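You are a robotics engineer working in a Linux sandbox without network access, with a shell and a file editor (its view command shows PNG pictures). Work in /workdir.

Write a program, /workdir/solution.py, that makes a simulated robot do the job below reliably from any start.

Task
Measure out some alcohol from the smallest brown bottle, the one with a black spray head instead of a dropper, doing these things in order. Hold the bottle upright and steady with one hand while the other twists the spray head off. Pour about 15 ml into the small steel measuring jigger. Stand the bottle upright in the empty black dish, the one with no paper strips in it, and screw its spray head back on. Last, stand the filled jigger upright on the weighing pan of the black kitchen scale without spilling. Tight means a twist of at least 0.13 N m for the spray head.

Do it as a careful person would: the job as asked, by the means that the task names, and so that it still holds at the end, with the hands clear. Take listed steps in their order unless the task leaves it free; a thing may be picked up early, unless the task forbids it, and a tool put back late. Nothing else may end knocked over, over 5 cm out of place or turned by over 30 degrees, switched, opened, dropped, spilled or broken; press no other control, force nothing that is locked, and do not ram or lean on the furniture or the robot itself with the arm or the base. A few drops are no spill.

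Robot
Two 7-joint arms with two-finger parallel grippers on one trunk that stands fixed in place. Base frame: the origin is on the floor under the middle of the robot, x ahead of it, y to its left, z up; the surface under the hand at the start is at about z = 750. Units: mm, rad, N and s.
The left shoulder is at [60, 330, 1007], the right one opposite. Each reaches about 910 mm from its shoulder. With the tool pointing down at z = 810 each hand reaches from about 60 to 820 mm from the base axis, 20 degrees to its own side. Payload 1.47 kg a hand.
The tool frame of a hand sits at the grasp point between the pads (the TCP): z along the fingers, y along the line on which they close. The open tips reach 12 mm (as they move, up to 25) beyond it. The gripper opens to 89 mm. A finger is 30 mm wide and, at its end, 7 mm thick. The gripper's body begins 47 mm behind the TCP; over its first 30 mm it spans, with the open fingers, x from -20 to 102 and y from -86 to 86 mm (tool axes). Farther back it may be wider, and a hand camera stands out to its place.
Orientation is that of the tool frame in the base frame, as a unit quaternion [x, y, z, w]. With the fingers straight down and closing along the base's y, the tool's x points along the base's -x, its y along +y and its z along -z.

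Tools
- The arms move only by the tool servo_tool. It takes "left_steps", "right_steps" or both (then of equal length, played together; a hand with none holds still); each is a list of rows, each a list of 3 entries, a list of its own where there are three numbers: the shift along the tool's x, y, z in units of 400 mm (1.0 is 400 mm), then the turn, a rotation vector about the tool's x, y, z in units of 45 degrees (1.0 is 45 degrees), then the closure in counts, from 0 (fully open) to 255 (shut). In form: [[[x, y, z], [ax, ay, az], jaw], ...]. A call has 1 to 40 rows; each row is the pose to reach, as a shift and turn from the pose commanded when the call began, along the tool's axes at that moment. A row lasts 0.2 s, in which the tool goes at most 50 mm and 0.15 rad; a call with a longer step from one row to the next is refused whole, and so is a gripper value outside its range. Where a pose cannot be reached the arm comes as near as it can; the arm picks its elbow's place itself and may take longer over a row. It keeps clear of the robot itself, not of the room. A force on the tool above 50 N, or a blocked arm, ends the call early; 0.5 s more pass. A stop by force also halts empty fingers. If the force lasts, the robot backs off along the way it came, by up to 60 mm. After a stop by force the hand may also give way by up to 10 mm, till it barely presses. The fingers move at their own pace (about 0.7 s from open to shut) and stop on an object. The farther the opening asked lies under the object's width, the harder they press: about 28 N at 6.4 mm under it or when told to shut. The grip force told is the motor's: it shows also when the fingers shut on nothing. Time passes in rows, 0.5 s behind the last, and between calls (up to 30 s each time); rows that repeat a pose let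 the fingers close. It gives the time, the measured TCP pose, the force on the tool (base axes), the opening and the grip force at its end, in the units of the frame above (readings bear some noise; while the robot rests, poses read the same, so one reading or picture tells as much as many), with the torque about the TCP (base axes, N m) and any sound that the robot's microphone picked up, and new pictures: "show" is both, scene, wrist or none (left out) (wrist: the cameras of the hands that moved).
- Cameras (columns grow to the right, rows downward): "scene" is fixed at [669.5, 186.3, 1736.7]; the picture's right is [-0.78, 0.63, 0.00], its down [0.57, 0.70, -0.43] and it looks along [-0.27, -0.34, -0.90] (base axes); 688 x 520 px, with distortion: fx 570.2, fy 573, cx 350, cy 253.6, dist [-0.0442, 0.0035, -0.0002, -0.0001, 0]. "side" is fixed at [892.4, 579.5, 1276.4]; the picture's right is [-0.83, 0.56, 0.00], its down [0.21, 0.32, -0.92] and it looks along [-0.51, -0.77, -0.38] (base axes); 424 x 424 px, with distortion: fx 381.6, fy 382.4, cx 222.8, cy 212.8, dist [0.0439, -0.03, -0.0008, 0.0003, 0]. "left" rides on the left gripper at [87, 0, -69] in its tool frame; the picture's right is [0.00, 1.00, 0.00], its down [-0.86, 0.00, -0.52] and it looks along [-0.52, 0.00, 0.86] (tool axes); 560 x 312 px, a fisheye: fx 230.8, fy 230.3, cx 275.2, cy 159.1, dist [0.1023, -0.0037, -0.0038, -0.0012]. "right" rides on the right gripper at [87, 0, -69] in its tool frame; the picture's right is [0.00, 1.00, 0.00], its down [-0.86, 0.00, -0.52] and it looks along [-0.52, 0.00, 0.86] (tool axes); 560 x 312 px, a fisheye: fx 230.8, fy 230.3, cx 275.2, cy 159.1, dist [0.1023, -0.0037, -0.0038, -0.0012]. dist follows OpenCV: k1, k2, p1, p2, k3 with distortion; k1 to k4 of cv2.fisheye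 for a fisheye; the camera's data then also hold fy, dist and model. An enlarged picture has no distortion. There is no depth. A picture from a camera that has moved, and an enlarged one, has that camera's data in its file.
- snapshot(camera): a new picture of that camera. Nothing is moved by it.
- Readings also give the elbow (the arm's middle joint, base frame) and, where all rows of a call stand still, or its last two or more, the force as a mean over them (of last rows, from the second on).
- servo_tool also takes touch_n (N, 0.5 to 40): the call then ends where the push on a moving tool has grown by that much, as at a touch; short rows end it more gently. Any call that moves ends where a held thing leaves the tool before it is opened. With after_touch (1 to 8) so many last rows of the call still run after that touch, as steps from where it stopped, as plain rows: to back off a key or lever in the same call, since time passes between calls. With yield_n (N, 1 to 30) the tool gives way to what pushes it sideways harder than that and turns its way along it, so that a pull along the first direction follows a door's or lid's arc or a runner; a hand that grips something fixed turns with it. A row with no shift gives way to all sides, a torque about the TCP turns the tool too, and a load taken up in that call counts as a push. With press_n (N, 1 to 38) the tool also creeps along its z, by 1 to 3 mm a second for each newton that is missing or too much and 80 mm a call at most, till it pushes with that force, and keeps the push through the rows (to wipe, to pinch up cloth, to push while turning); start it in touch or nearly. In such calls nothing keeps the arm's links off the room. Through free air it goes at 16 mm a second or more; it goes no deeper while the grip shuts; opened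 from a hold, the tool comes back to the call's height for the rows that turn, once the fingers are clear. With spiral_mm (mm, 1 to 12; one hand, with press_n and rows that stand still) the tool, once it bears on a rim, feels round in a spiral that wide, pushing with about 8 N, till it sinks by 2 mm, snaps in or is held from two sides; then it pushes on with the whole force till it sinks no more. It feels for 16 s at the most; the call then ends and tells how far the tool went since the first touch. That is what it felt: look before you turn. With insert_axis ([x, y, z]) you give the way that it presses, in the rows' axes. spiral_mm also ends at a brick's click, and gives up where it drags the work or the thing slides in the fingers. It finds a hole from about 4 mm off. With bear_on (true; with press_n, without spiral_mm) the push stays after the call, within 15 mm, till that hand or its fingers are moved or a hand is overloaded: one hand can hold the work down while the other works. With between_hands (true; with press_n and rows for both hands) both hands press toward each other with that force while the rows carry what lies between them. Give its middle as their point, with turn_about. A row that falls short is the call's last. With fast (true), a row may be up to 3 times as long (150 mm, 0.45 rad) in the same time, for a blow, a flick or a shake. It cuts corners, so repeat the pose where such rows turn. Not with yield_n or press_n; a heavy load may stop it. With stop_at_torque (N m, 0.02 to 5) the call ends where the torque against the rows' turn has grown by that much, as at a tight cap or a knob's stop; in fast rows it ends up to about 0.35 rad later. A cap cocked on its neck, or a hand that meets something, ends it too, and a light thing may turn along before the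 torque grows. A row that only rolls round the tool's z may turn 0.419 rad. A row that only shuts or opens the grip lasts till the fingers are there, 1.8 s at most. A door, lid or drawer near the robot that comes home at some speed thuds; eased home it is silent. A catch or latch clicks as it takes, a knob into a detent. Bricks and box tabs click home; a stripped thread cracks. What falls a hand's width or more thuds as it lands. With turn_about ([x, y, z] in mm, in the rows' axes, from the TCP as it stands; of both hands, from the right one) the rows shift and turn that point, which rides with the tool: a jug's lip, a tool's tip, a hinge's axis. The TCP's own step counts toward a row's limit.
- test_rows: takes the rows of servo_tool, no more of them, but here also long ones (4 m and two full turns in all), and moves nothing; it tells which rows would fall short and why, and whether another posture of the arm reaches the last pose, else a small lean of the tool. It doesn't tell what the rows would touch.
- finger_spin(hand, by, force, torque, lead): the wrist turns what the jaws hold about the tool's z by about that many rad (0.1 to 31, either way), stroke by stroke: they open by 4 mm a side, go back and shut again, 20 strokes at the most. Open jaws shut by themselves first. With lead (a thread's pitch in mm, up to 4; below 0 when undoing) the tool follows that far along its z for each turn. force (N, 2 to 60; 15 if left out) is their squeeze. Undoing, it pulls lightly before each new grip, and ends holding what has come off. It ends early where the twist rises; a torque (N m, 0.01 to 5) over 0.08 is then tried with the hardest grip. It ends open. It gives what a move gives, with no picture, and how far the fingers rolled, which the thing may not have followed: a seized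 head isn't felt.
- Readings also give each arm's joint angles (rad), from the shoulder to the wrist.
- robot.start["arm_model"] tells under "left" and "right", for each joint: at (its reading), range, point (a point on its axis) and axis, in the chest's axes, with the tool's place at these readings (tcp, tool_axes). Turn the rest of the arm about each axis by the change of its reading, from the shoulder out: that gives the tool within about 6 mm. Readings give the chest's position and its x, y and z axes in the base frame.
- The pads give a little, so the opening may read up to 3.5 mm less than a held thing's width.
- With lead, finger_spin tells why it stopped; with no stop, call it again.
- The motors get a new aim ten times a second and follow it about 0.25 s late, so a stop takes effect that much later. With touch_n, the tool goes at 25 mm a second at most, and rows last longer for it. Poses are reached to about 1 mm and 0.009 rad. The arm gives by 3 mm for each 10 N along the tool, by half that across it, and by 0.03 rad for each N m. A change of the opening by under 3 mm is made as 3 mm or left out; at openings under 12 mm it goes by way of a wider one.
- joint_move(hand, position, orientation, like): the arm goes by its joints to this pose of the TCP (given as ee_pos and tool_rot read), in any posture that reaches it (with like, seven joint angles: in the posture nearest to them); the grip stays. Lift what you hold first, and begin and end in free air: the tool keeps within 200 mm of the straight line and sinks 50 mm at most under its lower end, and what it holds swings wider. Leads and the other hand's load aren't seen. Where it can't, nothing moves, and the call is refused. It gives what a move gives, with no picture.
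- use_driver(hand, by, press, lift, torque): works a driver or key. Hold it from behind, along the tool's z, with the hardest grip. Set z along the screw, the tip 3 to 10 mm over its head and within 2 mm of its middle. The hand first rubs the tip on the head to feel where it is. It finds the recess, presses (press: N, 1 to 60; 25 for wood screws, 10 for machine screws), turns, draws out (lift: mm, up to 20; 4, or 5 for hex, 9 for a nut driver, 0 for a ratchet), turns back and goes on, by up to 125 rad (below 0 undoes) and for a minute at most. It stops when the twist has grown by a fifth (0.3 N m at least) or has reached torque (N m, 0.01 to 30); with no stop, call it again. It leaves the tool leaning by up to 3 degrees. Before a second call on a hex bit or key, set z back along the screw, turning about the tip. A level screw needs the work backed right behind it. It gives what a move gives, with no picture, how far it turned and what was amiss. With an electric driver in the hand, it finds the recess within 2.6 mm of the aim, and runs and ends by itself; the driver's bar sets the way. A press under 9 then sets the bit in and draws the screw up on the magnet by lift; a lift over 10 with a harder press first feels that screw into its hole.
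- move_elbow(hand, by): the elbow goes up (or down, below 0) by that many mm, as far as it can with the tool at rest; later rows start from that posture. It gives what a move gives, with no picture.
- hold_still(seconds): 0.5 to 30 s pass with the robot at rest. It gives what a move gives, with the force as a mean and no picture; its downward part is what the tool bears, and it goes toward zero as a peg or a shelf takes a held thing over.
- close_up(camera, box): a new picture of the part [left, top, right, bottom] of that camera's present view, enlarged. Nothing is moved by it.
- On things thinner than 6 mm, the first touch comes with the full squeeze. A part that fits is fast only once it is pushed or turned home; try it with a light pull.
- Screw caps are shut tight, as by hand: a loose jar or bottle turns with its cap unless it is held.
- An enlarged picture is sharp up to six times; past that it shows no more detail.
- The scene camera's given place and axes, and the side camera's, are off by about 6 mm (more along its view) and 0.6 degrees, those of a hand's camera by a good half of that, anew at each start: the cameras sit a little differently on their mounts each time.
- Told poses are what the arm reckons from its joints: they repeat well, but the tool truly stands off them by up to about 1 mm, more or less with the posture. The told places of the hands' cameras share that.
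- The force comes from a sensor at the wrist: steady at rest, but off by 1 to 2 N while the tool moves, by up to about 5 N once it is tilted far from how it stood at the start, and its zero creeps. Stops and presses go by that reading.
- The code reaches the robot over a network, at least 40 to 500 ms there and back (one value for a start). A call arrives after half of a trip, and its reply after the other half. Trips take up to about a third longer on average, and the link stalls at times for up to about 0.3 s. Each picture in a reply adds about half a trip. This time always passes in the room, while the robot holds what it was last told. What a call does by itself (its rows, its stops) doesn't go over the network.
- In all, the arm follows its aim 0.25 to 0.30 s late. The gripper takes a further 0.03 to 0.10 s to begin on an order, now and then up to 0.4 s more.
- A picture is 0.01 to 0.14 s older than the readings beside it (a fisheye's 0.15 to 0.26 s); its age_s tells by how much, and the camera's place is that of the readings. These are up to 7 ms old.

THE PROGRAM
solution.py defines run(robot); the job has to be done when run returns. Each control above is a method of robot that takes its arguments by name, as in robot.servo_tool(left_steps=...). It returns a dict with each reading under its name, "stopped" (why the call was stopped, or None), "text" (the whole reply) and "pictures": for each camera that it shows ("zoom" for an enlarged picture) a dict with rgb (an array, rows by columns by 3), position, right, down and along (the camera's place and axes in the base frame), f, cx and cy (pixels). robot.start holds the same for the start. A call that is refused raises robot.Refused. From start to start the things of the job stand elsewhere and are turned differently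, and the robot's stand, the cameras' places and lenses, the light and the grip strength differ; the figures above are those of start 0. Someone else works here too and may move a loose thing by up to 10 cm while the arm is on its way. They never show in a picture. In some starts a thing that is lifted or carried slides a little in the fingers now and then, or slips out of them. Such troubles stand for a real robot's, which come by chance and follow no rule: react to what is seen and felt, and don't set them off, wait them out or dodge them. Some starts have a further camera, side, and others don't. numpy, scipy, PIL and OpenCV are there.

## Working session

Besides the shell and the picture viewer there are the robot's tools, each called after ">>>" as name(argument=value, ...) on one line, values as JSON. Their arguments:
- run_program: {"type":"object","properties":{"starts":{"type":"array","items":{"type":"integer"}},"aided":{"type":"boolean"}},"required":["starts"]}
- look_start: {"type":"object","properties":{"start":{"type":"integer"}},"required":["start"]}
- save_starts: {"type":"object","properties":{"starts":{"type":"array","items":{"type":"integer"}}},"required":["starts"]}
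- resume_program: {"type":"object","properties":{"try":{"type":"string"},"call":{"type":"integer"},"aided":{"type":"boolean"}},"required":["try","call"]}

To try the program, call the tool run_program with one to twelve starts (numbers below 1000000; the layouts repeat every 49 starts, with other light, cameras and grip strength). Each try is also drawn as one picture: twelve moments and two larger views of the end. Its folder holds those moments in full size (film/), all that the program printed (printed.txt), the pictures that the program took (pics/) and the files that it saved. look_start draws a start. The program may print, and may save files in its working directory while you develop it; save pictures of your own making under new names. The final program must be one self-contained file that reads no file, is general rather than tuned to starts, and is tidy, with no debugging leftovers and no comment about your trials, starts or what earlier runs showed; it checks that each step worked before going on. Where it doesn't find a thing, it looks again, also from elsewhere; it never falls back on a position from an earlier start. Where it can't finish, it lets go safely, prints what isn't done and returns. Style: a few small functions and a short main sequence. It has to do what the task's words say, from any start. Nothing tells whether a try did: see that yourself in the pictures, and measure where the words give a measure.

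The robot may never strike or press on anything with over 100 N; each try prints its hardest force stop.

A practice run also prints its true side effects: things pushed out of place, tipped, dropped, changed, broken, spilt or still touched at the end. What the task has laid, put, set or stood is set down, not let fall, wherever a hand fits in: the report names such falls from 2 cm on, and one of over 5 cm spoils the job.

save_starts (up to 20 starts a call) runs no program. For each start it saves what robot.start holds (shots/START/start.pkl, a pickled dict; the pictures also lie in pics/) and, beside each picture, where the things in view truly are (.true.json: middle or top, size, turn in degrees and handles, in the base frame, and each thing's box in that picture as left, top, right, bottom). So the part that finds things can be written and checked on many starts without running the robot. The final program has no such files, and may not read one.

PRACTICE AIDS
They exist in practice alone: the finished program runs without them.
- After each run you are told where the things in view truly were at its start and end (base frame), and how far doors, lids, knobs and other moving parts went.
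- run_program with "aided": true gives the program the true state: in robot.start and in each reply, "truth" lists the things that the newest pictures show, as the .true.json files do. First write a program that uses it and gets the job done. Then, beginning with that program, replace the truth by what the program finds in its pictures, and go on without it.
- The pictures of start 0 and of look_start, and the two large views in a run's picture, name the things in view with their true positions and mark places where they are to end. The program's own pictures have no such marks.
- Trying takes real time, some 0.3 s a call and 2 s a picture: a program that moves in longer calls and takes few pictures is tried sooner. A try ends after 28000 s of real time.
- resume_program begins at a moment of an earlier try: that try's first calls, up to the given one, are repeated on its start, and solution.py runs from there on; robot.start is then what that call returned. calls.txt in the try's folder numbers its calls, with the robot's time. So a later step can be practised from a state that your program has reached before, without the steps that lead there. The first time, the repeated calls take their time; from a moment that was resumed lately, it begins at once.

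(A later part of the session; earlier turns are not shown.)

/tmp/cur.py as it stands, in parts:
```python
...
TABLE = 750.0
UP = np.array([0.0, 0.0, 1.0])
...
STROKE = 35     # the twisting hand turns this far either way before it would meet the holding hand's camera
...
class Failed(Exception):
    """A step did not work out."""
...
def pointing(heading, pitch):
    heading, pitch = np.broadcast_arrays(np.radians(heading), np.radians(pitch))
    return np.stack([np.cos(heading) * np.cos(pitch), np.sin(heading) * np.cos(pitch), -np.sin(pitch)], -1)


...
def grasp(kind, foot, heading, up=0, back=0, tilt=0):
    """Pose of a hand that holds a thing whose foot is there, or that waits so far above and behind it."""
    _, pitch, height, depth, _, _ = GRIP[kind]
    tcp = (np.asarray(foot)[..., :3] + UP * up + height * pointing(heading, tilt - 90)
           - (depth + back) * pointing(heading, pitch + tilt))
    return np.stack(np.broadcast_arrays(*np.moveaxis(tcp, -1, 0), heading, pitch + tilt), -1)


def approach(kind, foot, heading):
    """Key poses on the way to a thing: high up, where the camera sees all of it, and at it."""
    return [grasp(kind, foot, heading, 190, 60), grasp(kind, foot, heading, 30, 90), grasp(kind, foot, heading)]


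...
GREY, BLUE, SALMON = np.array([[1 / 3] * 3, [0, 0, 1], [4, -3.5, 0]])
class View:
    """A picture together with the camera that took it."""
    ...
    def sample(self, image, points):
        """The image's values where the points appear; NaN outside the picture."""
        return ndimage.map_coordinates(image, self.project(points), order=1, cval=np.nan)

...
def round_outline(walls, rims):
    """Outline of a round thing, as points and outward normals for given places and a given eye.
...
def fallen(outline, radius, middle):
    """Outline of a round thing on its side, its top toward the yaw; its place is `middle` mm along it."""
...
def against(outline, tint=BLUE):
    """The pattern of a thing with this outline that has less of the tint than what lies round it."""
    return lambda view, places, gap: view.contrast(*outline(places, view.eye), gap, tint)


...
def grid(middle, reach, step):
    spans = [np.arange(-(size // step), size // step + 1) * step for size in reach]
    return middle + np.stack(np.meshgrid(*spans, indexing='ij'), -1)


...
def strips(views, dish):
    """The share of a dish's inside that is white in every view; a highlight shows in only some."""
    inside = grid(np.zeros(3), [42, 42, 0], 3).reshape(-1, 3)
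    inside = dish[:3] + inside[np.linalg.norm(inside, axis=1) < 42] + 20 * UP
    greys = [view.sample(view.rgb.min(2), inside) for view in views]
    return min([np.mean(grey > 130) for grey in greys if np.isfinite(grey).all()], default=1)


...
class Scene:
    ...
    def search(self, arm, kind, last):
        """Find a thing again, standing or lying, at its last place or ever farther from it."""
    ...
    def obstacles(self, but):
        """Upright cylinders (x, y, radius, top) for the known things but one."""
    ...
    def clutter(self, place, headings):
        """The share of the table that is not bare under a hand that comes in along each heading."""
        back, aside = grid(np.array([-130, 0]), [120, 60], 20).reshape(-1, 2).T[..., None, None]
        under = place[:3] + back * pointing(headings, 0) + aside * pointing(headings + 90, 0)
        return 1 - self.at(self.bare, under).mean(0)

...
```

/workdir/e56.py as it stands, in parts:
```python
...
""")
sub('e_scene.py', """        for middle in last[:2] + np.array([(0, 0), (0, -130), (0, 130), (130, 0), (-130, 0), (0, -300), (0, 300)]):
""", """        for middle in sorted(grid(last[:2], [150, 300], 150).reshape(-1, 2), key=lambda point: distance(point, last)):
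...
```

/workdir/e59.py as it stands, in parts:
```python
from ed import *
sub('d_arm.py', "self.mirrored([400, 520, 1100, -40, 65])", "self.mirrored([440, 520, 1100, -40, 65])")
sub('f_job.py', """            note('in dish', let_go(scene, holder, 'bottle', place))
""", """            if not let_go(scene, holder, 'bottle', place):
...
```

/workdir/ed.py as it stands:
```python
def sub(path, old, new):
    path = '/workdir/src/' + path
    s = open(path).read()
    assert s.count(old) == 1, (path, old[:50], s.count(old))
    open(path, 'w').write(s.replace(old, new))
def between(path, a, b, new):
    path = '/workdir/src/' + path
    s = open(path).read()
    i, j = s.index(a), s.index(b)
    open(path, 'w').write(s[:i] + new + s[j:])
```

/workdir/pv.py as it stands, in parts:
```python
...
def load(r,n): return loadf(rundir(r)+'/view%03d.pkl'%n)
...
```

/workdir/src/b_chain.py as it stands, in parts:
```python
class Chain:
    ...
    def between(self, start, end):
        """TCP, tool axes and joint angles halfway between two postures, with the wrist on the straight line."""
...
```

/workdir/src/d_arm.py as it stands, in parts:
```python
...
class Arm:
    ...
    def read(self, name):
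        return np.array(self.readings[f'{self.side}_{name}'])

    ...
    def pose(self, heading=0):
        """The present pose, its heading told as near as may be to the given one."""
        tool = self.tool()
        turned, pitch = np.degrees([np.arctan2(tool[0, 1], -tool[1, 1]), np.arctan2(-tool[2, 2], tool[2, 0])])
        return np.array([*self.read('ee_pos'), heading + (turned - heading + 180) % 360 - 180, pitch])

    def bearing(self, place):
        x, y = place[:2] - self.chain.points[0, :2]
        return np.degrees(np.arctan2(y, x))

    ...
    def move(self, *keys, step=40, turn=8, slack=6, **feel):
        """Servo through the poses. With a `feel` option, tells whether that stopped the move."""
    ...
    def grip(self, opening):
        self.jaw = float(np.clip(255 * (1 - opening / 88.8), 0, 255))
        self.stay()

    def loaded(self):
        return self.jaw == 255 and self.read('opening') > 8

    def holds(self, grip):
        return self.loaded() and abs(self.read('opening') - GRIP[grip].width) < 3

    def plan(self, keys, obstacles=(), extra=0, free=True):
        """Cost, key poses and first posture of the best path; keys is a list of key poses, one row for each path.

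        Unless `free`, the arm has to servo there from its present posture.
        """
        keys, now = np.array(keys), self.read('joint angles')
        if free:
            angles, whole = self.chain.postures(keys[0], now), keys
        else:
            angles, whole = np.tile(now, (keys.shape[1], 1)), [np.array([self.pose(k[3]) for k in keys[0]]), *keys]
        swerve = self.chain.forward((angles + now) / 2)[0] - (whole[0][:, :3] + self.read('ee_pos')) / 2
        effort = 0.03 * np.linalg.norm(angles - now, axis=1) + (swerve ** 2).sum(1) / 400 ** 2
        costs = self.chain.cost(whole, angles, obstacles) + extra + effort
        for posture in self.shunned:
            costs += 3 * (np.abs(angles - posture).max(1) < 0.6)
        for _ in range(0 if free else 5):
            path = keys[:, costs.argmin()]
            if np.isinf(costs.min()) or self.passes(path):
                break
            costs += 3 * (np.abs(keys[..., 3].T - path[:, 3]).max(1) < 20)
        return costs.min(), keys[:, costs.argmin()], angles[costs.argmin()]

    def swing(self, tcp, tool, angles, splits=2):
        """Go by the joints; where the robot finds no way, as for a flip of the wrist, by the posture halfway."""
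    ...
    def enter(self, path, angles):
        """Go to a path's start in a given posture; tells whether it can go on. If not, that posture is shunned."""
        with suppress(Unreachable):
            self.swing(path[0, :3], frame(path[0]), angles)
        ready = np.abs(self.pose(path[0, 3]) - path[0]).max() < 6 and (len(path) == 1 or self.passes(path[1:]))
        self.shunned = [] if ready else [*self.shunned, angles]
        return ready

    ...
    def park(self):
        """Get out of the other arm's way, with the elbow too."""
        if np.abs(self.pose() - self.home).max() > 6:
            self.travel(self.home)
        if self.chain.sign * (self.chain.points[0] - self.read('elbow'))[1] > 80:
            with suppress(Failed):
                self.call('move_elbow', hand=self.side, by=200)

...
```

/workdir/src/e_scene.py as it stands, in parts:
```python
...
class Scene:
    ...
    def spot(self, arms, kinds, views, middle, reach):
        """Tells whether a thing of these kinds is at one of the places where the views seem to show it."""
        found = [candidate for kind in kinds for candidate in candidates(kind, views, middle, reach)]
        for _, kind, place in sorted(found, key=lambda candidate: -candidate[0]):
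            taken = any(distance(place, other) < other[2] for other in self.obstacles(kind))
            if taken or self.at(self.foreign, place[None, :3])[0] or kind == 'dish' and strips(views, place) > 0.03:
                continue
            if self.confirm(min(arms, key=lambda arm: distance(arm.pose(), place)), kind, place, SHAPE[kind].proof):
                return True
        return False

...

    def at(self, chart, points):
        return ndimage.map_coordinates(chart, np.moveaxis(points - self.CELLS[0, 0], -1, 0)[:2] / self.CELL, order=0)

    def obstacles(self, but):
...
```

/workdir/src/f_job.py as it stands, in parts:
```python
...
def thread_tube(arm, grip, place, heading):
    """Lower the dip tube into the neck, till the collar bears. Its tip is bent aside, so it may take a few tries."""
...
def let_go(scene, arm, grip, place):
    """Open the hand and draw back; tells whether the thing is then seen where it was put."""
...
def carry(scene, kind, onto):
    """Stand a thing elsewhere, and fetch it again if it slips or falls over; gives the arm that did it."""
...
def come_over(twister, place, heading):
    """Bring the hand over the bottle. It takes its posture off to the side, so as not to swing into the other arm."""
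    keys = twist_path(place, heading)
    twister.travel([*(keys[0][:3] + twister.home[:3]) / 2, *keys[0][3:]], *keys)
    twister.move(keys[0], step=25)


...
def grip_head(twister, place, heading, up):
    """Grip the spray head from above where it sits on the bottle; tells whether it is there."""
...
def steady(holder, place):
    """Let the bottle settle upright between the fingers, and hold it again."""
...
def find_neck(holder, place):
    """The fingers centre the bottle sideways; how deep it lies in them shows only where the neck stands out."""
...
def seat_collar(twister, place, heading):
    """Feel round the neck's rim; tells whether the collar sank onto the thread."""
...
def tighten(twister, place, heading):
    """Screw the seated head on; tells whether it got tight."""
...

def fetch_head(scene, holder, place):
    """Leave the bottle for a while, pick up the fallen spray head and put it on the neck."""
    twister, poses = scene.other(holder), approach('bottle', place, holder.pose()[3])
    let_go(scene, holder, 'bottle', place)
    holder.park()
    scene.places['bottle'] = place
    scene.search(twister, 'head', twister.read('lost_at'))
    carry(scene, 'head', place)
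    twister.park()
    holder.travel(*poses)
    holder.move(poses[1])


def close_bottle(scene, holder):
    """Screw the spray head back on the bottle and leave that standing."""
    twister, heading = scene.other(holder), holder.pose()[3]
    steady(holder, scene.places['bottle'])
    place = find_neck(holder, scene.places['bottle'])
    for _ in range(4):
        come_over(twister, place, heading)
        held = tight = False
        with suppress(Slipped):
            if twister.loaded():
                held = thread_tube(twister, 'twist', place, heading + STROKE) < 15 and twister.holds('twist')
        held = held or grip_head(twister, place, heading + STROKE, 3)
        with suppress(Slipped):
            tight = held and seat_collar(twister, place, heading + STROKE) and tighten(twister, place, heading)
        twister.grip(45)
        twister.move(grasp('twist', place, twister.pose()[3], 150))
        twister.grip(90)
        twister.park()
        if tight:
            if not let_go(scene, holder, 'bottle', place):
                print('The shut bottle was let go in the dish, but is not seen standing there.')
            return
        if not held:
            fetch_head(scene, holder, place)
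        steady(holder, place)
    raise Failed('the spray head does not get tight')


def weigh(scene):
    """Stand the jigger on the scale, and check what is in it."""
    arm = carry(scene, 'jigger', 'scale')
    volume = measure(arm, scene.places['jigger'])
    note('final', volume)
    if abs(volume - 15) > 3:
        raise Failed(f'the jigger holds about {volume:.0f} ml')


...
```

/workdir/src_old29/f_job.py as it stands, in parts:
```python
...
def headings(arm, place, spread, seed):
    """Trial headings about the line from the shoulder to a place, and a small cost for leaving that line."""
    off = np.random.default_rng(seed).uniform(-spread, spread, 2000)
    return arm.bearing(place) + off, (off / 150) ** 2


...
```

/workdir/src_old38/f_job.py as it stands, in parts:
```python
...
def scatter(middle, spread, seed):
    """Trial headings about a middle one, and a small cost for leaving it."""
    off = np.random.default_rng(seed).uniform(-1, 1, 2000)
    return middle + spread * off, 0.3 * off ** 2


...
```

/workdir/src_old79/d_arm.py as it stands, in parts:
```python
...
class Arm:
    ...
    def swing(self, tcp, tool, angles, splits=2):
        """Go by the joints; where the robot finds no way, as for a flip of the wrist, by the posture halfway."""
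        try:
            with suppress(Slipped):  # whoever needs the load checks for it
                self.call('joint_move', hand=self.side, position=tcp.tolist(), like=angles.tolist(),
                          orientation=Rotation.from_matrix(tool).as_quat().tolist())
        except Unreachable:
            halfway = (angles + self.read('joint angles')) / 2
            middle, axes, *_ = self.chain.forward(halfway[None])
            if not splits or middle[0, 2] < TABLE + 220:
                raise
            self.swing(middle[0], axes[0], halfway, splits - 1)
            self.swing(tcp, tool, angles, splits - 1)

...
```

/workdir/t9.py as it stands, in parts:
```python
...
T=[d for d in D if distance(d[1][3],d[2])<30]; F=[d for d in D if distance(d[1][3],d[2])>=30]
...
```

```bash
cd /workdir && cp src_old79/b_chain.py src_old79/d_arm.py src/ && python - <<'E'
from ed import *
sub('d_arm.py','''            if not splits or middle[0, 2] < TABLE + 220:
                raise
            self.swing(middle[0], axes[0], halfway, splits - 1)
''','''            if not splits or middle[0, 2] < TABLE + 160:
                raise
            self.swing(np.maximum(middle[0], [-np.inf, -np.inf, TABLE + 240]), axes[0], halfway, splits - 1)
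''')
sub('d_arm.py','''        effort = 0.03 * np.linalg.norm(angles - now, axis=1) + (swerve ** 2).sum(1) / 400 ** 2
''','''        wrist_flip = np.maximum(-angles[:, 5] * now[5], 0)
        effort = 0.03 * np.linalg.norm(angles - now, axis=1) + (swerve ** 2).sum(1) / 400 ** 2 + wrist_flip / 2
''')
between('f_job.py','def fetch_head','def weigh','''def step_aside(scene, holder, place):
    """Leave the open bottle standing by itself, and get both hands out of the way."""
    scene.other(holder).park()
    let_go(scene, holder, 'bottle', place)
    holder.park()
    scene.places['bottle'] = place


def step_in(scene, holder, place, shunned):
    """Bring the hand back to the bottle, if it can be from none of the shunned headings."""
    heading, cost = scatter(holder.bearing(place), 90, 7, 800)
    for other in shunned:
        cost += 3 * (np.abs(heading - other) < 25)
    for _ in range(5):
        least, path, angles = holder.plan(approach('bottle', place, heading), scene.obstacles('bottle'),
                                          cost + scene.clutter(place, heading))
        if np.isfinite(least) and holder.enter(path, angles):
            return holder.move(path[1])
    raise Failed('cannot get back to the bottle')


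def screw_on(twister, place, heading):
    """Put the head on the neck unless it is there, and screw it down. Tells whether it was found, and got tight."""
    held = tight = False
    with suppress(Slipped):
        if twister.loaded():
            held = thread_tube(twister, 'twist', place, heading + STROKE) < 15 and twister.holds('twist')
    held = held or grip_head(twister, place, heading + STROKE, 3)
    with suppress(Slipped):
        tight = held and seat_collar(twister, place, heading + STROKE) and tighten(twister, place, heading)
    twister.grip(45)
    twister.move(grasp('twist', place, twister.pose()[3], 150))
    twister.grip(90)
    twister.park()
    return held, tight


def close_bottle(scene, holder):
    """Screw the spray head back on the bottle and leave that standing. A head that has dropped is fetched."""
    twister, place, shunned = scene.other(holder), scene.places['bottle'], []
    for _ in range(5):
        steady(holder, place)
        heading = holder.pose()[3]
        if twister.loaded():
            place = find_neck(holder, place)
        try:
            come_over(twister, place, heading)
        except Unreachable:  # the bottle has to be held from another side
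            shunned.append(heading)
            step_aside(scene, holder, place)
            step_in(scene, holder, place, shunned)
            continue
        found, tight = screw_on(twister, place, heading)
        if tight:
            if not let_go(scene, holder, 'bottle', place):
                print('The shut bottle was let go in the dish, but is not seen standing there.')
            return
        if not found:
            step_aside(scene, holder, place)
            scene.search(twister, 'head', twister.read('lost_at'))
            carry(scene, 'head', place)
            twister.park()
            step_in(scene, holder, place, shunned)
    raise Failed('the spray head does not get tight')


''')
E
ls /tmp/fj5 | wc -l; cat /tmp/fj5_*.log
```

```text
150
```

```bash
cd /workdir && python - <<'E'
from ed import *
sub('f_job.py','''    twister, place, shunned = scene.other(holder), scene.places['bottle'], []
    for _ in range(5):
        steady(holder, place)
        heading = holder.pose()[3]
        if twister.loaded():
            place = find_neck(holder, place)
        try:
''','''    steady(holder, scene.places['bottle'])
    twister, place, shunned = scene.other(holder), find_neck(holder, scene.places['bottle']), []
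    for _ in range(5):
        heading = holder.pose()[3]
        try:
''')
sub('f_job.py','''            step_in(scene, holder, place, shunned)
    raise Failed('the spray head does not get tight')
''','''            step_in(scene, holder, place, shunned)
        else:
            steady(holder, place)
    raise Failed('the spray head does not get tight')
''')
sub('f_job.py','''            return holder.move(path[1])
''','''            holder.move(path[1])
            return steady(holder, place)
''')
sub('f_job.py','''    """Bring the hand back to the bottle, if it can be from none of the shunned headings."""''','''    """Take hold of the bottle again, if it can be from none of the shunned headings."""''')
sub('e_scene.py','''            if taken or self.at(self.foreign, place[None, :3])[0] or kind == 'dish' and strips(views, place) > 0.03:
''','''            if taken or self.at(self.foreign, place[None, :3], 1)[0] or kind == 'dish' and strips(views, place) > 0.03:
''')
sub('e_scene.py','''    def at(self, chart, points):
        return ndimage.map_coordinates(chart, np.moveaxis(points - self.CELLS[0, 0], -1, 0)[:2] / self.CELL, order=0)
''','''    def at(self, chart, points, beyond=0):
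        cells = np.moveaxis(points - self.CELLS[0, 0], -1, 0)[:2] / self.CELL
        return ndimage.map_coordinates(chart, cells, order=0, cval=beyond)
''')
E
python - <<'E'
import json,glob
import numpy as np
R={}
for f in glob.glob('/workdir/shots/*/pics/*scene.true.json'):
    for t in json.load(open(f)) if isinstance(json.load(open(f)),list) else json.load(open(f)).get('things',[]):
        c=t.get('centre') or t.get('middle')
        if c: R.setdefault(t['name'],[]).append(c[:2])
for k,v in R.items(): print(k,np.min(v,0),np.max(v,0))
E
ls /tmp/fj5 | wc -l
```

```text
spray bottle [ 725. -194.] [775. -44.]
jigger [ 701. -117.] [929. 232.]
empty dish [ 238. -396.] [499.  37.]
kitchen scale tare button [284.  25.] [334. 175.]
kitchen scale [370.  80.] [420. 230.]
record card [598.  64.] [648. 214.]
paper straw [611.  66.] [695. 379.]
instruction card [635. 213.] [635. 363.]
scent menu [640. 220.] [640. 370.]
spray button [ 725. -194.] [775. -44.]
spray head [ 725. -194.] [775. -94.]
candle jar [ 689. -401.] [ 689. -351.]
scent strip [ 733. -299.] [ 733. -249.]
metal sheet [ 629. -438.] [633. 424.]
used glove [591. 448.] [591. 448.]
152
```

```bash
cd /workdir && sleep 240; ls /tmp/fj5 | wc -l; cat > fj6.py <<'E'
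import pickle,glob,numpy as np,sys
np.set_printoptions(precision=2,suppress=True,linewidth=200)
names=['w0.35grey','w0.55grey','w0.72grey','w0.72salmon','w1grey','endgrey','endsalmon','absw','absend','waist','along']
S=[]
for f in sorted(glob.glob('/tmp/fj5/*.pkl')):
    name,step,pl,X,true=pickle.load(open(f,'rb')); X=X.astype(np.float32)
    if true is None: good=np.zeros(len(pl),bool); bad=~good
    else:
        d=np.linalg.norm(pl[:,:2]-true[:2],axis=1); a=abs((pl[:,3]-true[3]+180)%360-180)
        good=(d<step+1.5)&(a<10); bad=((d>16)|(a>25)) if step<6 else d>35
        if step==6: good=d<18
    S.append((f.split('/')[-1][:-4],name,step,X[good],X[bad]))
def report(w,show=False):
    P=np.array([(g@w).max() for t,n,s,g,b in S if t[0]=='p']); Pb=np.array([(b@w).max() for t,n,s,g,b in S if t[0]=='p'])
    N=np.array([(b@w).max() for t,n,s,g,b in S if t[0]=='n'])
    R=np.array([((g@w).max(),(b@w).max()) for t,n,s,g,b in S if t[0]=='r' and len(g)])
    print(' pos pct',np.percentile(P,[0,3,10,25,50]),'wrongpose',(Pb>P).sum(),'neg',np.percentile(N,[50,90,97,100]),'pos<maxneg',(P<N.max()).sum(),
          '| rough',np.percentile(R[:,0],[0,10,50]),'best bad',np.percentile(R[:,1],[50,100]),'beaten',(R[:,1]>R[:,0]).sum(),len(R))
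def W(**k):
    w=np.zeros(len(names))
    for a,b in k.items(): w[names.index(a.replace('_','.'))]=b
    return w/np.abs(w).sum()
if __name__=='__main__':
    report(W(w0_72salmon=16,endsalmon=6,absw=16,absend=6))
    from scipy.optimize import minimize
    w=W(w0_72salmon=16,endsalmon=6,absw=16,absend=6,waist=10)
    report(w)
    def train(idx,w0):
        w=w0.copy(); NB=[]
        for it in range(6):
            Pg=np.array([g[(g@w).argmax()] for t,n,s,g,b in S if len(g) and t[0]=='p'])
            NB+=[b[np.argsort(-(b@w))[:3]] for t,n,s,g,b in S if t[0]!='r']
            N=np.vstack(NB)
            def loss(v):
                return np.logaddexp(0,-(Pg[:,idx]@v[:-1]+v[-1])).mean()+np.logaddexp(0,N[:,idx]@v[:-1]+v[-1]).mean()*3+2e-4*(v[:-1]**2).sum()
            v=minimize(loss,np.zeros(len(idx)+1)).x; w=np.zeros(len(names)); w[idx]=v[:-1]/np.abs(v[:-1]).sum()
        print(dict((n,round(float(x),2)) for n,x in zip(names,w) if x)); report(w); return w
    idx=list(range(len(names)))
    while len(idx)>=3:
        w=train(idx,w); idx.remove(min(idx,key=lambda i:abs(w[i])))
E
OMP_NUM_THREADS=1 timeout 300 python fj6.py
```

```text
187
 pos pct [0.34 0.42 0.51 0.56 0.73] wrongpose 15 neg [0.5  0.59 0.6  0.6 ] pos<maxneg 23 | rough [0.42 0.5  0.69] best bad [0.59 0.74] beaten 21 47
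 pos pct [0.27 0.35 0.43 0.49 0.59] wrongpose 9 neg [0.42 0.48 0.49 0.51] pos<maxneg 21 | rough [0.35 0.42 0.57] best bad [0.49 0.61] beaten 21 47
{'w0.35grey': 0.04, 'w0.55grey': -0.17, 'w0.72grey': 0.18, 'w0.72salmon': 0.12, 'w1grey': -0.02, 'endgrey': 0.05, 'endsalmon': -0.0, 'absw': 0.07, 'absend': 0.04, 'waist': 0.2, 'along': -0.1}
 pos pct [0.1  0.15 0.18 0.2  0.23] wrongpose 3 neg [0.13 0.18 0.2  0.21] pos<maxneg 19 | rough [0.12 0.12 0.16] best bad [0.15 0.18] beaten 17 47
{'w0.35grey': 0.04, 'w0.55grey': -0.16, 'w0.72grey': 0.17, 'w0.72salmon': 0.12, 'w1grey': -0.02, 'endgrey': 0.05, 'absw': 0.08, 'absend': 0.04, 'waist': 0.21, 'along': -0.1}
 pos pct [0.11 0.16 0.18 0.21 0.23] wrongpose 3 neg [0.13 0.19 0.21 0.21] pos<maxneg 19 | rough [0.12 0.13 0.17] best bad [0.16 0.19] beaten 16 47
{'w0.35grey': 0.04, 'w0.55grey': -0.16, 'w0.72grey': 0.18, 'w0.72salmon': 0.12, 'endgrey': 0.05, 'absw': 0.08, 'absend': 0.04, 'waist': 0.21, 'along': -0.11}
 pos pct [0.11 0.16 0.19 0.22 0.24] wrongpose 3 neg [0.14 0.19 0.21 0.21] pos<maxneg 18 | rough [0.13 0.13 0.17] best bad [0.17 0.2 ] beaten 17 47
{'w0.55grey': -0.16, 'w0.72grey': 0.17, 'w0.72salmon': 0.12, 'endgrey': 0.06, 'absw': 0.1, 'absend': 0.04, 'waist': 0.23, 'along': -0.13}
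 pos pct [0.1  0.16 0.21 0.23 0.27] wrongpose 3 neg [0.14 0.2  0.23 0.23] pos<maxneg 18 | rough [0.14 0.15 0.2 ] best bad [0.18 0.22] beaten 16 47
{'w0.55grey': -0.12, 'w0.72grey': 0.14, 'w0.72salmon': 0.11, 'endgrey': 0.11, 'absw': 0.15, 'waist': 0.22, 'along': -0.14}
 pos pct [0.11 0.13 0.21 0.23 0.27] wrongpose 4 neg [0.15 0.21 0.22 0.23] pos<maxneg 18 | rough [0.14 0.16 0.2 ] best bad [0.19 0.23] beaten 19 47
{'w0.55grey': -0.15, 'w0.72grey': 0.16, 'w0.72salmon': 0.12, 'absw': 0.16, 'waist': 0.24, 'along': -0.17}
 pos pct [0.08 0.13 0.18 0.21 0.25] wrongpose 6 neg [0.14 0.18 0.2  0.23] pos<maxneg 30 | rough [0.11 0.13 0.18] best bad [0.18 0.21] beaten 21 47
{'w0.55grey': -0.26, 'w0.72grey': 0.25, 'absw': 0.14, 'waist': 0.22, 'along': -0.13}
 pos pct [0.08 0.12 0.16 0.19 0.22] wrongpose 10 neg [0.15 0.19 0.21 0.21] pos<maxneg 35 | rough [0.11 0.13 0.16] best bad [0.17 0.21] beaten 21 47
{'w0.55grey': -0.27, 'w0.72grey': 0.25, 'absw': 0.23, 'waist': 0.25}
 pos pct [0.18 0.23 0.26 0.31 0.35] wrongpose 15 neg [0.25 0.33 0.36 0.37] pos<maxneg 44 | rough [0.24 0.26 0.3 ] best bad [0.28 0.37] beaten 15 47
{'w0.55grey': -0.37, 'w0.72grey': 0.39, 'waist': 0.24}
 pos pct [0.11 0.16 0.18 0.21 0.24] wrongpose 17 neg [0.18 0.24 0.27 0.34] pos<maxneg 66 | rough [0.1  0.12 0.16] best bad [0.16 0.23] beaten 20 47
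```

```bash
cd /workdir && cat > fj7.py <<'E'
exec(open('pv.py').read().split("if __name__")[0])
import fj6
pos,neg,rough=pickle.load(open('fj3.pkl','rb')); del pos[5]
w=fj6.W(w0_55grey=-0.16,w0_72grey=0.17,w0_72salmon=0.12,endgrey=0.06,absw=0.1,absend=0.04,waist=0.23,along=-0.13)
def patch(v,pl):
    z=np.arange(-18,104,1.); u=np.arange(-36,37,1.)
    ax=pointing(pl[3],0); foot=pl[:3]+UP*19.7-36*ax; side=np.cross(ax,v.eye-foot); side/=np.linalg.norm(side)
    P=foot+z[:,None,None]*ax+u[None,:,None]*side
    return np.nan_to_num(np.dstack([v.sample(c,P) for c in cv2.split(v.rgb)]))[::-1]
out=[];outn=[]
for i,(key,n,p,true) in enumerate(pos):
    name,step,pl,X,t=pickle.load(open(f'/tmp/fj5/p{i}.pkl','rb')); s=X.astype(float)@w
    good=(np.linalg.norm(pl[:,:2]-true[:2],axis=1)<4.5)&(abs((pl[:,3]-true[3]+180)%360-180)<10)
    out.append((s[good].max(),patch(View(*p[0]),true)))
for i,(n,p,_) in enumerate(neg):
    name,step,pl,X,t=pickle.load(open(f'/tmp/fj5/n{i}.pkl','rb')); s=X.astype(float)@w
    outn.append((s.max(),patch(View(*p[0]),pl[s.argmax()].astype(float))))
def lab(s,im):
    im=cv2.resize(im[...,::-1].astype(np.uint8),None,fx=1.7,fy=1.7); cv2.putText(im,'%.2f'%s,(2,14),0,0.5,(0,255,0),1); return im
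ims=[lab(*x) for x in sorted(out,key=lambda x:x[0])[:24]]+[lab(*x) for x in sorted(outn,key=lambda x:-x[0])[:24]]
cv2.imwrite('v/a.png',np.vstack([np.hstack(ims[i:i+12]) for i in range(0,48,12)]))
E
OMP_NUM_THREADS=1 timeout 300 python fj7.py
```

```text
(no output)
```

View /workdir/v/a.png

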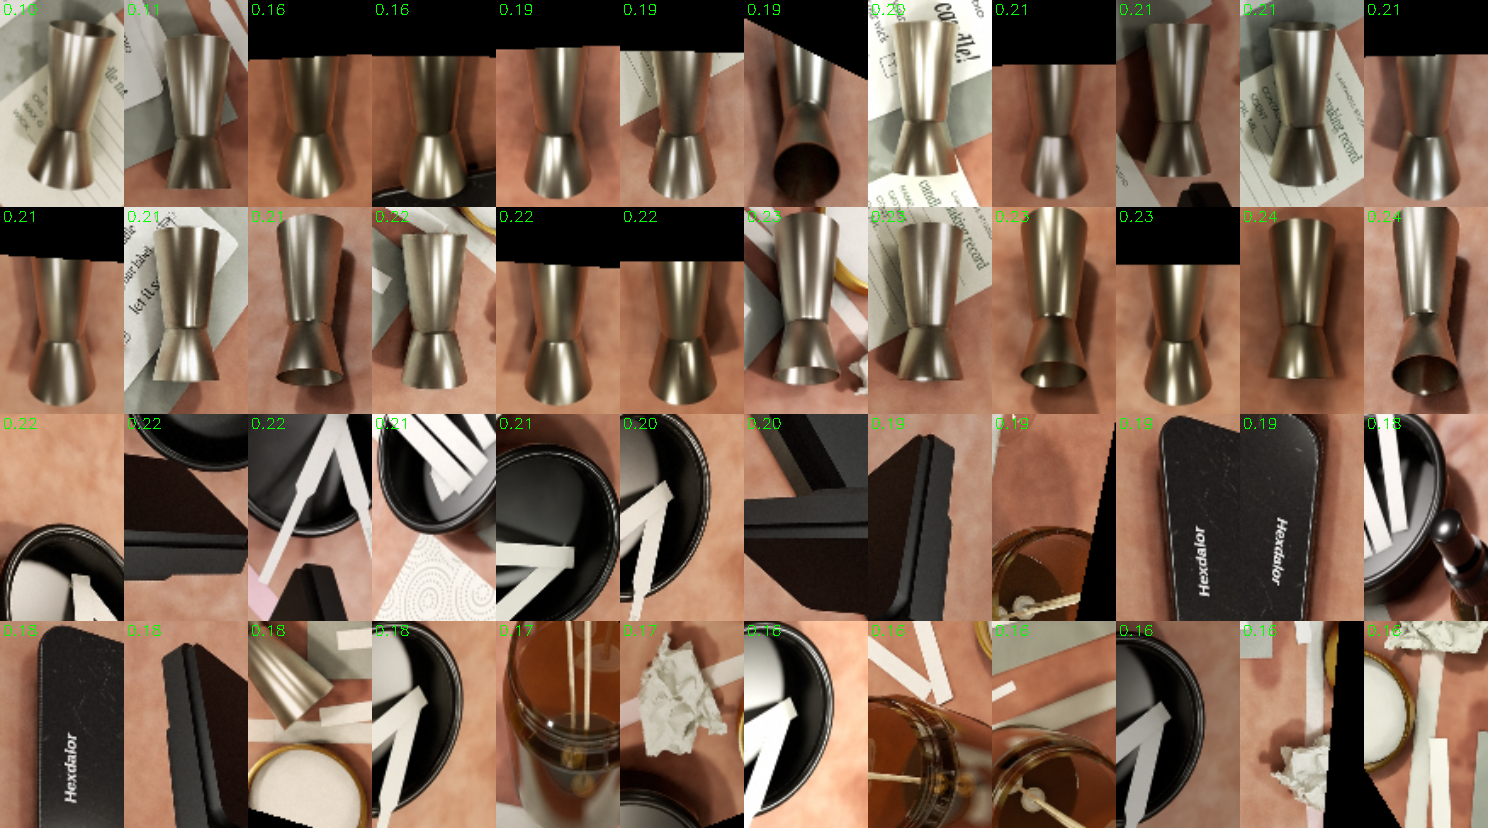

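```bash
cd /workdir && cat > fj8.py <<'E'
exec(open('pv.py').read().split("if __name__")[0])
import time
pos,neg,rough=pickle.load(open('fj3.pkl','rb')); del pos[5]
def skin(zs,angles):
    z,a=grid(np.zeros(2),[0,0],1).reshape(2)[:,None]+np.array(np.meshgrid(zs,angles,indexing='ij')).reshape(2,-1)
    r=np.interp(z,[0,32,85],[19.7,12.5,19.7])
    def o(places,eye):
        x,y,_=(eye-places[:,:3]).T[...,None]
        p=pointing(np.degrees(np.arctan2(y,x))+a,0)*r[:,None]+UP*z[:,None]
        return p,p
    return fallen(o,19.7,36)
ZS=[5,14,23,42,54,66,78]; ANG=np.degrees(np.arcsin(np.linspace(-.8,.8,7)))
SKIN=skin(ZS,ANG)
def walls(part): return fallen(round_outline([(0,19.7*part,32,12.5*part,3),(32,12.5*part,85,19.7*part,5)],[(0,19.7,-50,50,3),(85,19.7,130,230,3)]),19.7,36)
def rings(zs,sign):
    z=np.repeat(zs,5); r=np.interp(z,[0,32,85],[19.7,12.5,19.7]); a=np.tile(np.linspace(-40,40,5),len(zs)); sg=np.repeat(sign,5)
    def o(places,eye):
        x,y,_=(eye-places[:,:3]).T[...,None]
        return pointing(np.degrees(np.arctan2(y,x))+a,0)*r[:,None]+UP*z[:,None], UP*sg[:,None]+0*x[...,None]
    return fallen(o,19.7,36)
WAIST=rings([30.5,33.5],[-1,1])
def raw(v,pl,gap):
    pts,_=SKIN(pl,v.eye); blur=max(.5,1.2*v.picture['f']/np.linalg.norm(pts[0,0]-v.eye))
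    im=np.log(cv2.GaussianBlur(v.rgb,(0,0),blur)+20)
    return np.hstack([v.sample(im@GREY,pts),v.sample(im@SALMON,pts),against(walls(1),2*BLUE)(v,pl,gap),against(walls(.72),SALMON)(v,pl,max(gap,2)),against(WAIST,GREY)(v,pl,1.5)]).astype(np.float16)
if __name__=='__main__':
    os.makedirs('/tmp/fj8',exist_ok=True)
    rng=np.random.default_rng(0); jobs=[]
    for i,(key,n,p,true) in enumerate(pos): jobs.append((f'p{i}',n,p[:1],true[:2]+rng.uniform(-6,6,2),12,3,true))
    for i,(n,p,pl) in enumerate(neg): jobs.append((f'n{i}',n,p[:1],pl,18,3,None))
    for tag,n,p,mid,reach,step,true in jobs[int(sys.argv[1])::2]:
        pl=grid(np.array([*mid[:2],TABLE,0]),[reach,reach,0,180],step)[:,:,:,::2].reshape(-1,4)
        pickle.dump((n,pl,raw(View(*p[0]),pl,2.4),true),open(f'/tmp/fj8/{tag}.pkl','wb'))
E
export OMP_NUM_THREADS=1; (timeout 400 python fj8.py 0 & timeout 400 python fj8.py 1; wait); du -sh /tmp/fj8
cat > fj9.py <<'E'
import pickle,glob,numpy as np,warnings
warnings.simplefilter('ignore')
np.set_printoptions(precision=2,suppress=True,linewidth=200)
def cues(X):
    X=X.astype(np.float32); G=X[:,:49].reshape(-1,7,7); S=X[:,49:98].reshape(-1,7,7); E=X[:,98:120]; B=X[:,120:142]; Wt=X[:,142:]
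    m=lambda a:np.nanmean(a.reshape(len(a),-1),1); c={}
    for nm,g in (('s',G[:,:3]),('b',G[:,3:])):
        prof=np.nanmean(g,1,keepdims=True); across=np.nanstd(prof[:,0],1); along=np.sqrt(m((g-prof)**2))
        c['streak'+nm]=across/(across+along+.05); c['core'+nm]=np.tanh((prof[:,0,1:6].max(1)-np.maximum(prof[:,0,0],prof[:,0,6]))/.5)
    c['edge']=m(abs(E)); c['band']=m(B); c['waist']=m(Wt); c['vis']=np.isfinite(E).mean(1)
    c['edge4']=np.nanmin([m(abs(E[:,a:b])) for a,b in ((0,3),(3,8),(8,11),(11,16))],0)
    c['hue']=np.nanstd(S[:,:,2:5].reshape(len(S),-1),1); c['sal']=m(S[:,:,2:5]); c['level']=m(G)
    return c
D=[]
for f in sorted(glob.glob('/tmp/fj8/*.pkl')):
    n,pl,X,true=pickle.load(open(f,'rb')); c=cues(X)
    if true is None: good=np.zeros(len(pl),bool); bad=~good
    else:
        d=np.linalg.norm(pl[:,:2]-true[:2],axis=1); a=abs((pl[:,3]-true[3]+180)%360-180); good=(d<5)&(a<10); bad=(d>16)|(a>25)
    D.append((f.split('/')[-1][:-4],c,good,bad))
pickle.dump(D,open('/tmp/fj9.pkl','wb'))
E
timeout 300 python fj9.py
cat > fj10.py <<'E'
import pickle,numpy as np,warnings
warnings.simplefilter('ignore')
np.set_printoptions(precision=2,suppress=True,linewidth=200)
D=pickle.load(open('/tmp/fj9.pkl','rb'))
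def report(expr):
    P=[];Pb=[];N=[]
    for t,c,g,b in D:
        s=np.nan_to_num(eval(expr,{'np':np,'p':lambda x:np.maximum(x,0),'mn':lambda *a:np.min(a,0),**c}),nan=-9)*1.; s[c['vis']<.6]=-9
        if t[0]=='p': P.append(s[g].max()); Pb.append(s[b].max())
        else: N.append(s.max())
    P,Pb,N=map(np.array,(P,Pb,N))
    print(expr,'\n   pos',np.sort(P)[:6],np.percentile(P,[25,50]),'wrong',(Pb>P).sum(),'neg',np.sort(N)[-6:],np.median(N).round(2),'overlap',(P<N.max()).sum(),(P<np.sort(N)[-3]).sum())
if __name__=='__main__':
  for e in ['(edge+band)/2','(streaks*streakb)**.5','(streaks*streakb*edge)**(1/3)','(streaks*streakb*p(cores)*p(coreb))**.25','(streaks*streakb*p(cores)*p(coreb)*edge)**.2',
          '(streaks*streakb*p(cores)*p(coreb)*edge*p(band))**(1/6)','(streaks*streakb*p(cores)*p(coreb)*edge*p(waist))**(1/6)','(streaks*streakb*edge*p(waist))**(1/4)',
          '(streaks*streakb*edge*p(band+.2)*p(waist+.1))**(1/5)','streaks+streakb+edge+band+waist','streaks+streakb+edge+band/2+waist+(cores+coreb)/4','2*streaks+2*streakb+edge+band/2+waist-hue']: report(e)
E
python fj10.py
```

```text
338M	/tmp/fj8
(edge+band)/2 
   pos [0.35 0.39 0.43 0.45 0.47 0.51] [0.6  0.76] wrong 12 neg [0.59 0.59 0.6  0.6  0.6  0.64] 0.51 overlap 21 16
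(streaks*streakb)**.5 
   pos [0.41 0.47 0.49 0.52 0.55 0.56] [0.58 0.59] wrong 39 neg [0.81 0.82 0.82 0.83 0.83 0.84] 0.71 overlap 73 73
(streaks*streakb*edge)**(1/3) 
   pos [0.47 0.53 0.56 0.56 0.56 0.57] [0.6  0.64] wrong 27 neg [0.67 0.67 0.67 0.68 0.68 0.71] 0.63 overlap 72 64
(streaks*streakb*p(cores)*p(coreb))**.25 
   pos [0.39 0.43 0.44 0.45 0.47 0.51] [0.63 0.7 ] wrong 30 neg [0.69 0.7  0.7  0.71 0.71 0.72] 0.58 overlap 44 37
(streaks*streakb*p(cores)*p(coreb)*edge)**.2 
   pos [0.44 0.45 0.45 0.49 0.5  0.51] [0.64 0.68] wrong 29 neg [0.65 0.65 0.67 0.68 0.68 0.69] 0.56 overlap 40 34
(streaks*streakb*p(cores)*p(coreb)*edge*p(band))**(1/6) 
   pos [0.31 0.37 0.38 0.4  0.42 0.43] [0.55 0.66] wrong 28 neg [0.58 0.59 0.6  0.6  0.61 0.61] 0.45 overlap 28 24
(streaks*streakb*p(cores)*p(coreb)*edge*p(waist))**(1/6) 
   pos [0.19 0.31 0.34 0.36 0.38 0.4 ] [0.51 0.57] wrong 2 neg [0.47 0.49 0.5  0.51 0.53 0.55] 0.38 overlap 29 15
(streaks*streakb*edge*p(waist))**(1/4) 
   pos [0.25 0.36 0.36 0.39 0.4  0.4 ] [0.47 0.51] wrong 10 neg [0.51 0.51 0.53 0.55 0.55 0.56] 0.4 overlap 66 64
(streaks*streakb*edge*p(band+.2)*p(waist+.1))**(1/5) 
   pos [0.34 0.37 0.4  0.46 0.49 0.49] [0.53 0.56] wrong 3 neg [0.51 0.51 0.51 0.51 0.51 0.55] 0.44 overlap 25 12
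streaks+streakb+edge+band+waist 
   pos [1.67 1.7  1.83 2.29 2.33 2.35] [2.56 2.71] wrong 2 neg [2.41 2.44 2.47 2.48 2.51 2.59] 2.17 overlap 25 12
streaks+streakb+edge+band/2+waist+(cores+coreb)/4 
   pos [1.84 1.92 2.06 2.25 2.41 2.46] [2.57 2.74] wrong 3 neg [2.37 2.37 2.39 2.4  2.45 2.48] 2.17 overlap 7 4
2*streaks+2*streakb+edge+band/2+waist-hue 
   pos [2.39 2.49 2.84 2.99 3.04 3.05] [3.29 3.47] wrong 5 neg [3.54 3.55 3.56 3.58 3.59 3.65] 3.03 overlap 58 52
```

```bash
cd /workdir && cat > fj11.py <<'E'
import pickle,numpy as np,warnings
from scipy.optimize import minimize
warnings.simplefilter('ignore')
np.set_printoptions(precision=2,suppress=True,linewidth=200)
D=pickle.load(open('/tmp/fj9.pkl','rb'))
def table(c):
    return dict(streak=(c['streaks']+c['streakb'])/2,smin=np.minimum(c['streaks'],c['streakb']),core=(c['cores']+c['coreb'])/2,cmin=np.minimum(c['cores'],c['coreb']),edge=c['edge'],edge4=c['edge4'],band=c['band'],waist=c['waist'],hue=c['hue'])
names=list(table(D[0][1]))
S=[]
for t,c,g,b in D:
    X=np.stack(list(table(c).values()),1); ok=np.isfinite(X).all(1)&(c['vis']>.6); S.append((t,X[g&ok],X[b&ok]))
S=[s for s in S if (len(s[1]) or s[0][0]=='n') and len(s[2])]
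def report(w):
    P=np.array([(g@w).max() for t,g,b in S if t[0]=='p']); Pb=np.array([(b@w).max() for t,g,b in S if t[0]=='p']); N=np.array([(b@w).max() for t,g,b in S if t[0]=='n'])
    print('   pos',len(P),np.sort(P)[:6],np.percentile(P,[25,50]),'wrong',(Pb>P).sum(),'neg',np.sort(N)[-6:],np.median(N).round(2),'overlap',(P<N.max()).sum(),(P<np.sort(N)[-3]).sum())
def train(idx,w):
    NB=[]
    for it in range(6):
        Pg=np.array([g[(g@w).argmax()] for t,g,b in S if t[0]=='p']); NB+=[b[np.argsort(-(b@w))[:2]] for t,g,b in S]; N=np.vstack(NB)
        loss=lambda v: np.logaddexp(0,-(Pg[:,idx]@v[:-1]+v[-1])).mean()+np.logaddexp(0,N[:,idx]@v[:-1]+v[-1]).mean()*3+1e-4*(v[:-1]**2).sum()
        v=minimize(loss,np.zeros(len(idx)+1)).x; w=np.zeros(len(names)); w[idx]=v[:-1]/np.abs(v[:-1]).sum()
    print({n:round(float(x),2) for n,x in zip(names,w) if x}); report(w); return w
w=np.ones(len(names))
for sub in (names,'streak core edge band waist','streak core edge waist','smin cmin edge band waist','smin cmin edge waist','streak cmin edge waist','core edge band waist','streak core band waist','streak core edge waist hue'):
    sub=sub.split() if isinstance(sub,str) else sub
    w=train([names.index(s) for s in sub],w)
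E
OMP_NUM_THREADS=1 timeout 400 python fj11.py
```

```text
{'streak': -0.07, 'smin': 0.15, 'core': 0.07, 'cmin': -0.07, 'edge': 0.15, 'edge4': -0.01, 'band': 0.08, 'waist': 0.19, 'hue': -0.2}
   pos 73 [0.16 0.16 0.17 0.19 0.2  0.2 ] [0.23 0.24] wrong 1 neg [0.19 0.2  0.2  0.21 0.22 0.23] 0.14 overlap 31 7
{'streak': 0.22, 'core': 0.01, 'edge': 0.35, 'band': 0.13, 'waist': 0.28}
   pos 73 [0.37 0.38 0.38 0.42 0.47 0.47] [0.51 0.54] wrong 2 neg [0.46 0.47 0.5  0.51 0.51 0.54] 0.41 overlap 35 15
{'streak': 0.27, 'core': 0.13, 'edge': 0.31, 'waist': 0.3}
   pos 73 [0.4  0.42 0.43 0.43 0.46 0.46] [0.52 0.55] wrong 2 neg [0.49 0.51 0.52 0.53 0.54 0.54] 0.42 overlap 31 24
{'smin': 0.29, 'cmin': -0.0, 'edge': 0.28, 'band': 0.15, 'waist': 0.28}
   pos 73 [0.33 0.34 0.36 0.41 0.44 0.46] [0.48 0.51] wrong 2 neg [0.44 0.45 0.46 0.47 0.48 0.49] 0.4 overlap 25 15
{'smin': 0.31, 'cmin': 0.08, 'edge': 0.3, 'waist': 0.31}
   pos 73 [0.35 0.36 0.37 0.39 0.4  0.42] [0.47 0.51] wrong 3 neg [0.47 0.48 0.48 0.49 0.49 0.5 ] 0.4 overlap 27 24
{'streak': 0.26, 'cmin': 0.06, 'edge': 0.39, 'waist': 0.29}
   pos 73 [0.42 0.43 0.43 0.43 0.44 0.46] [0.51 0.55] wrong 0 neg [0.51 0.52 0.52 0.53 0.53 0.54] 0.43 overlap 30 24
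{'core': -0.0, 'edge': 0.48, 'band': 0.2, 'waist': 0.31}
   pos 73 [0.36 0.38 0.39 0.42 0.45 0.47] [0.52 0.55] wrong 3 neg [0.47 0.47 0.52 0.54 0.55 0.59] 0.41 overlap 56 29
{'streak': 0.36, 'core': 0.16, 'band': 0.14, 'waist': 0.34}
   pos 73 [0.28 0.28 0.36 0.38 0.39 0.4 ] [0.45 0.49] wrong 5 neg [0.44 0.44 0.45 0.45 0.46 0.48] 0.38 overlap 31 18
{'streak': 0.16, 'core': 0.05, 'edge': 0.22, 'waist': 0.27, 'hue': -0.31}
   pos 73 [0.2  0.22 0.23 0.25 0.25 0.26] [0.29 0.33] wrong 0 neg [0.26 0.27 0.27 0.28 0.29 0.3 ] 0.2 overlap 19 11
```

```bash
cd /workdir && cat > fj12.py <<'E'
import pickle,glob,numpy as np,warnings
warnings.simplefilter('ignore')
np.set_printoptions(precision=2,suppress=True,linewidth=200)
names='streak streakfar core edge band waist'.split()
S=[]
for f in sorted(glob.glob('/tmp/fj8/*.pkl')):
    n,pl,X,true=pickle.load(open(f,'rb')); X=X.astype(np.float32)
    G=X[:,:49].reshape(-1,7,7); E=X[:,98:120]; B=X[:,120:142]; Wt=X[:,142:]
    m=lambda a:np.nan_to_num(a).reshape(len(a),-1).mean(1)
    def st(i,j):
        a,b=G[:,i],G[:,j]; across=(a+b).std(2); along=np.sqrt(((a-b)**2).mean(2)); return m(across/(across+along+.1))
    core=m(np.tanh((G[...,1:6].max(2)-G[...,[0,6]].max(2))/.5))
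    C=np.stack([st([0,1,3,4,5],[1,2,4,5,6]),st([0,3,4],[2,5,6]),core,m(abs(E)),m(B),m(Wt)],1); whole=np.isfinite(X).all(1)
    if true is None: good=np.zeros(len(pl),bool); bad=~good
    else:
        d=np.linalg.norm(pl[:,:2]-true[:2],axis=1); a=abs((pl[:,3]-true[3]+180)%360-180); good=(d<5)&(a<10); bad=(d>16)|(a>25)
    S.append((f.split('/')[-1][:-4],C[good],C[bad],whole[good].mean()>.5))
def rep(w,show=False):
    w=w/w.sum(); P=np.array([((g@w).max(),(b@w).max(),wh) for t,g,b,wh in S if t[0]=='p']); N=np.sort([(b@w).max() for t,g,b,wh in S if t[0]=='n'])
    W=P[P[:,2]>0,0]; sd=W.std()+N.std()
    loss=(1/(1+np.exp((W[:,None]-N[-12:])/sd*8))).mean()+0.5*(1/(1+np.exp((P[:,0]-P[:,1])/sd*12))).mean()
    if show: print(w,'loss %.3f'%loss,'\n  whole',len(W),np.sort(W)[:7],np.median(W).round(2),'cut',np.sort(P[P[:,2]==0,0])[:5],'wrong',(P[:,1]>P[:,0]).sum(),'neg',N[-6:])
    return loss
rep(np.array([0,0,0,1,1,0.]),True); rep(np.array([2,0,.5,1,.5,1.]),True); rep(np.array([0,2,.5,1,.5,1.]),True)
rng=np.random.default_rng(0)
for mask in ([1,1,1,1,1,1],[0,1,1,1,1,1],[0,1,0,1,1,1],[0,0,1,1,1,1],[0,1,1,1,1,0]):
    w=np.array(mask,float); l=rep(w)
    for it in range(250):
        v=w*np.exp(rng.normal(0,.25,6)); k=rep(v)
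        if k<l: w,l=v,k
    rep(w,True)
E
OMP_NUM_THREADS=1 timeout 500 python fj12.py
```

```text
[0.  0.  0.  0.5 0.5 0. ] loss 0.347 
  whole 59 [0.35 0.39 0.43 0.45 0.47 0.51 0.51] 0.76 cut [0.43 0.49 0.54 0.54 0.55] wrong 14 neg [0.59 0.59 0.59 0.6  0.6  0.6 ]
[0.4 0.  0.1 0.2 0.1 0.2] loss 0.107 
  whole 59 [0.43 0.44 0.46 0.53 0.54 0.55 0.55] 0.59 cut [0.35 0.4  0.42 0.42 0.45] wrong 7 neg [0.5  0.5  0.51 0.51 0.52 0.52]
[0.  0.4 0.1 0.2 0.1 0.2] loss 0.155 
  whole 59 [0.36 0.39 0.43 0.49 0.5  0.5  0.52] 0.55 cut [0.28 0.34 0.35 0.36 0.4 ] wrong 11 neg [0.48 0.48 0.49 0.49 0.5  0.53]
[0.14 0.03 0.12 0.35 0.14 0.22] loss 0.081 
  whole 59 [0.41 0.41 0.43 0.5  0.53 0.53 0.53] 0.59 cut [0.37 0.39 0.39 0.41 0.44] wrong 1 neg [0.46 0.47 0.48 0.49 0.5  0.51]
[0.   0.09 0.15 0.38 0.14 0.24] loss 0.087 
  whole 59 [0.4  0.4  0.42 0.48 0.51 0.51 0.52] 0.58 cut [0.36 0.37 0.39 0.39 0.41] wrong 1 neg [0.46 0.46 0.47 0.48 0.49 0.5 ]
[0.   0.15 0.   0.43 0.22 0.2 ] loss 0.128 
  whole 59 [0.37 0.39 0.4  0.51 0.51 0.51 0.51] 0.59 cut [0.36 0.37 0.41 0.42 0.45] wrong 6 neg [0.47 0.48 0.48 0.5  0.51 0.54]
[0.   0.   0.25 0.37 0.09 0.28] loss 0.096 
  whole 59 [0.41 0.42 0.42 0.47 0.5  0.52 0.52] 0.59 cut [0.36 0.36 0.37 0.38 0.4 ] wrong 3 neg [0.46 0.46 0.48 0.49 0.5  0.51]
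[0.   0.15 0.11 0.63 0.11 0.  ] loss 0.138 
  whole 59 [0.57 0.59 0.59 0.64 0.65 0.65 0.66] 0.72 cut [0.4  0.42 0.49 0.49 0.51] wrong 11 neg [0.61 0.61 0.62 0.62 0.63 0.64]
```

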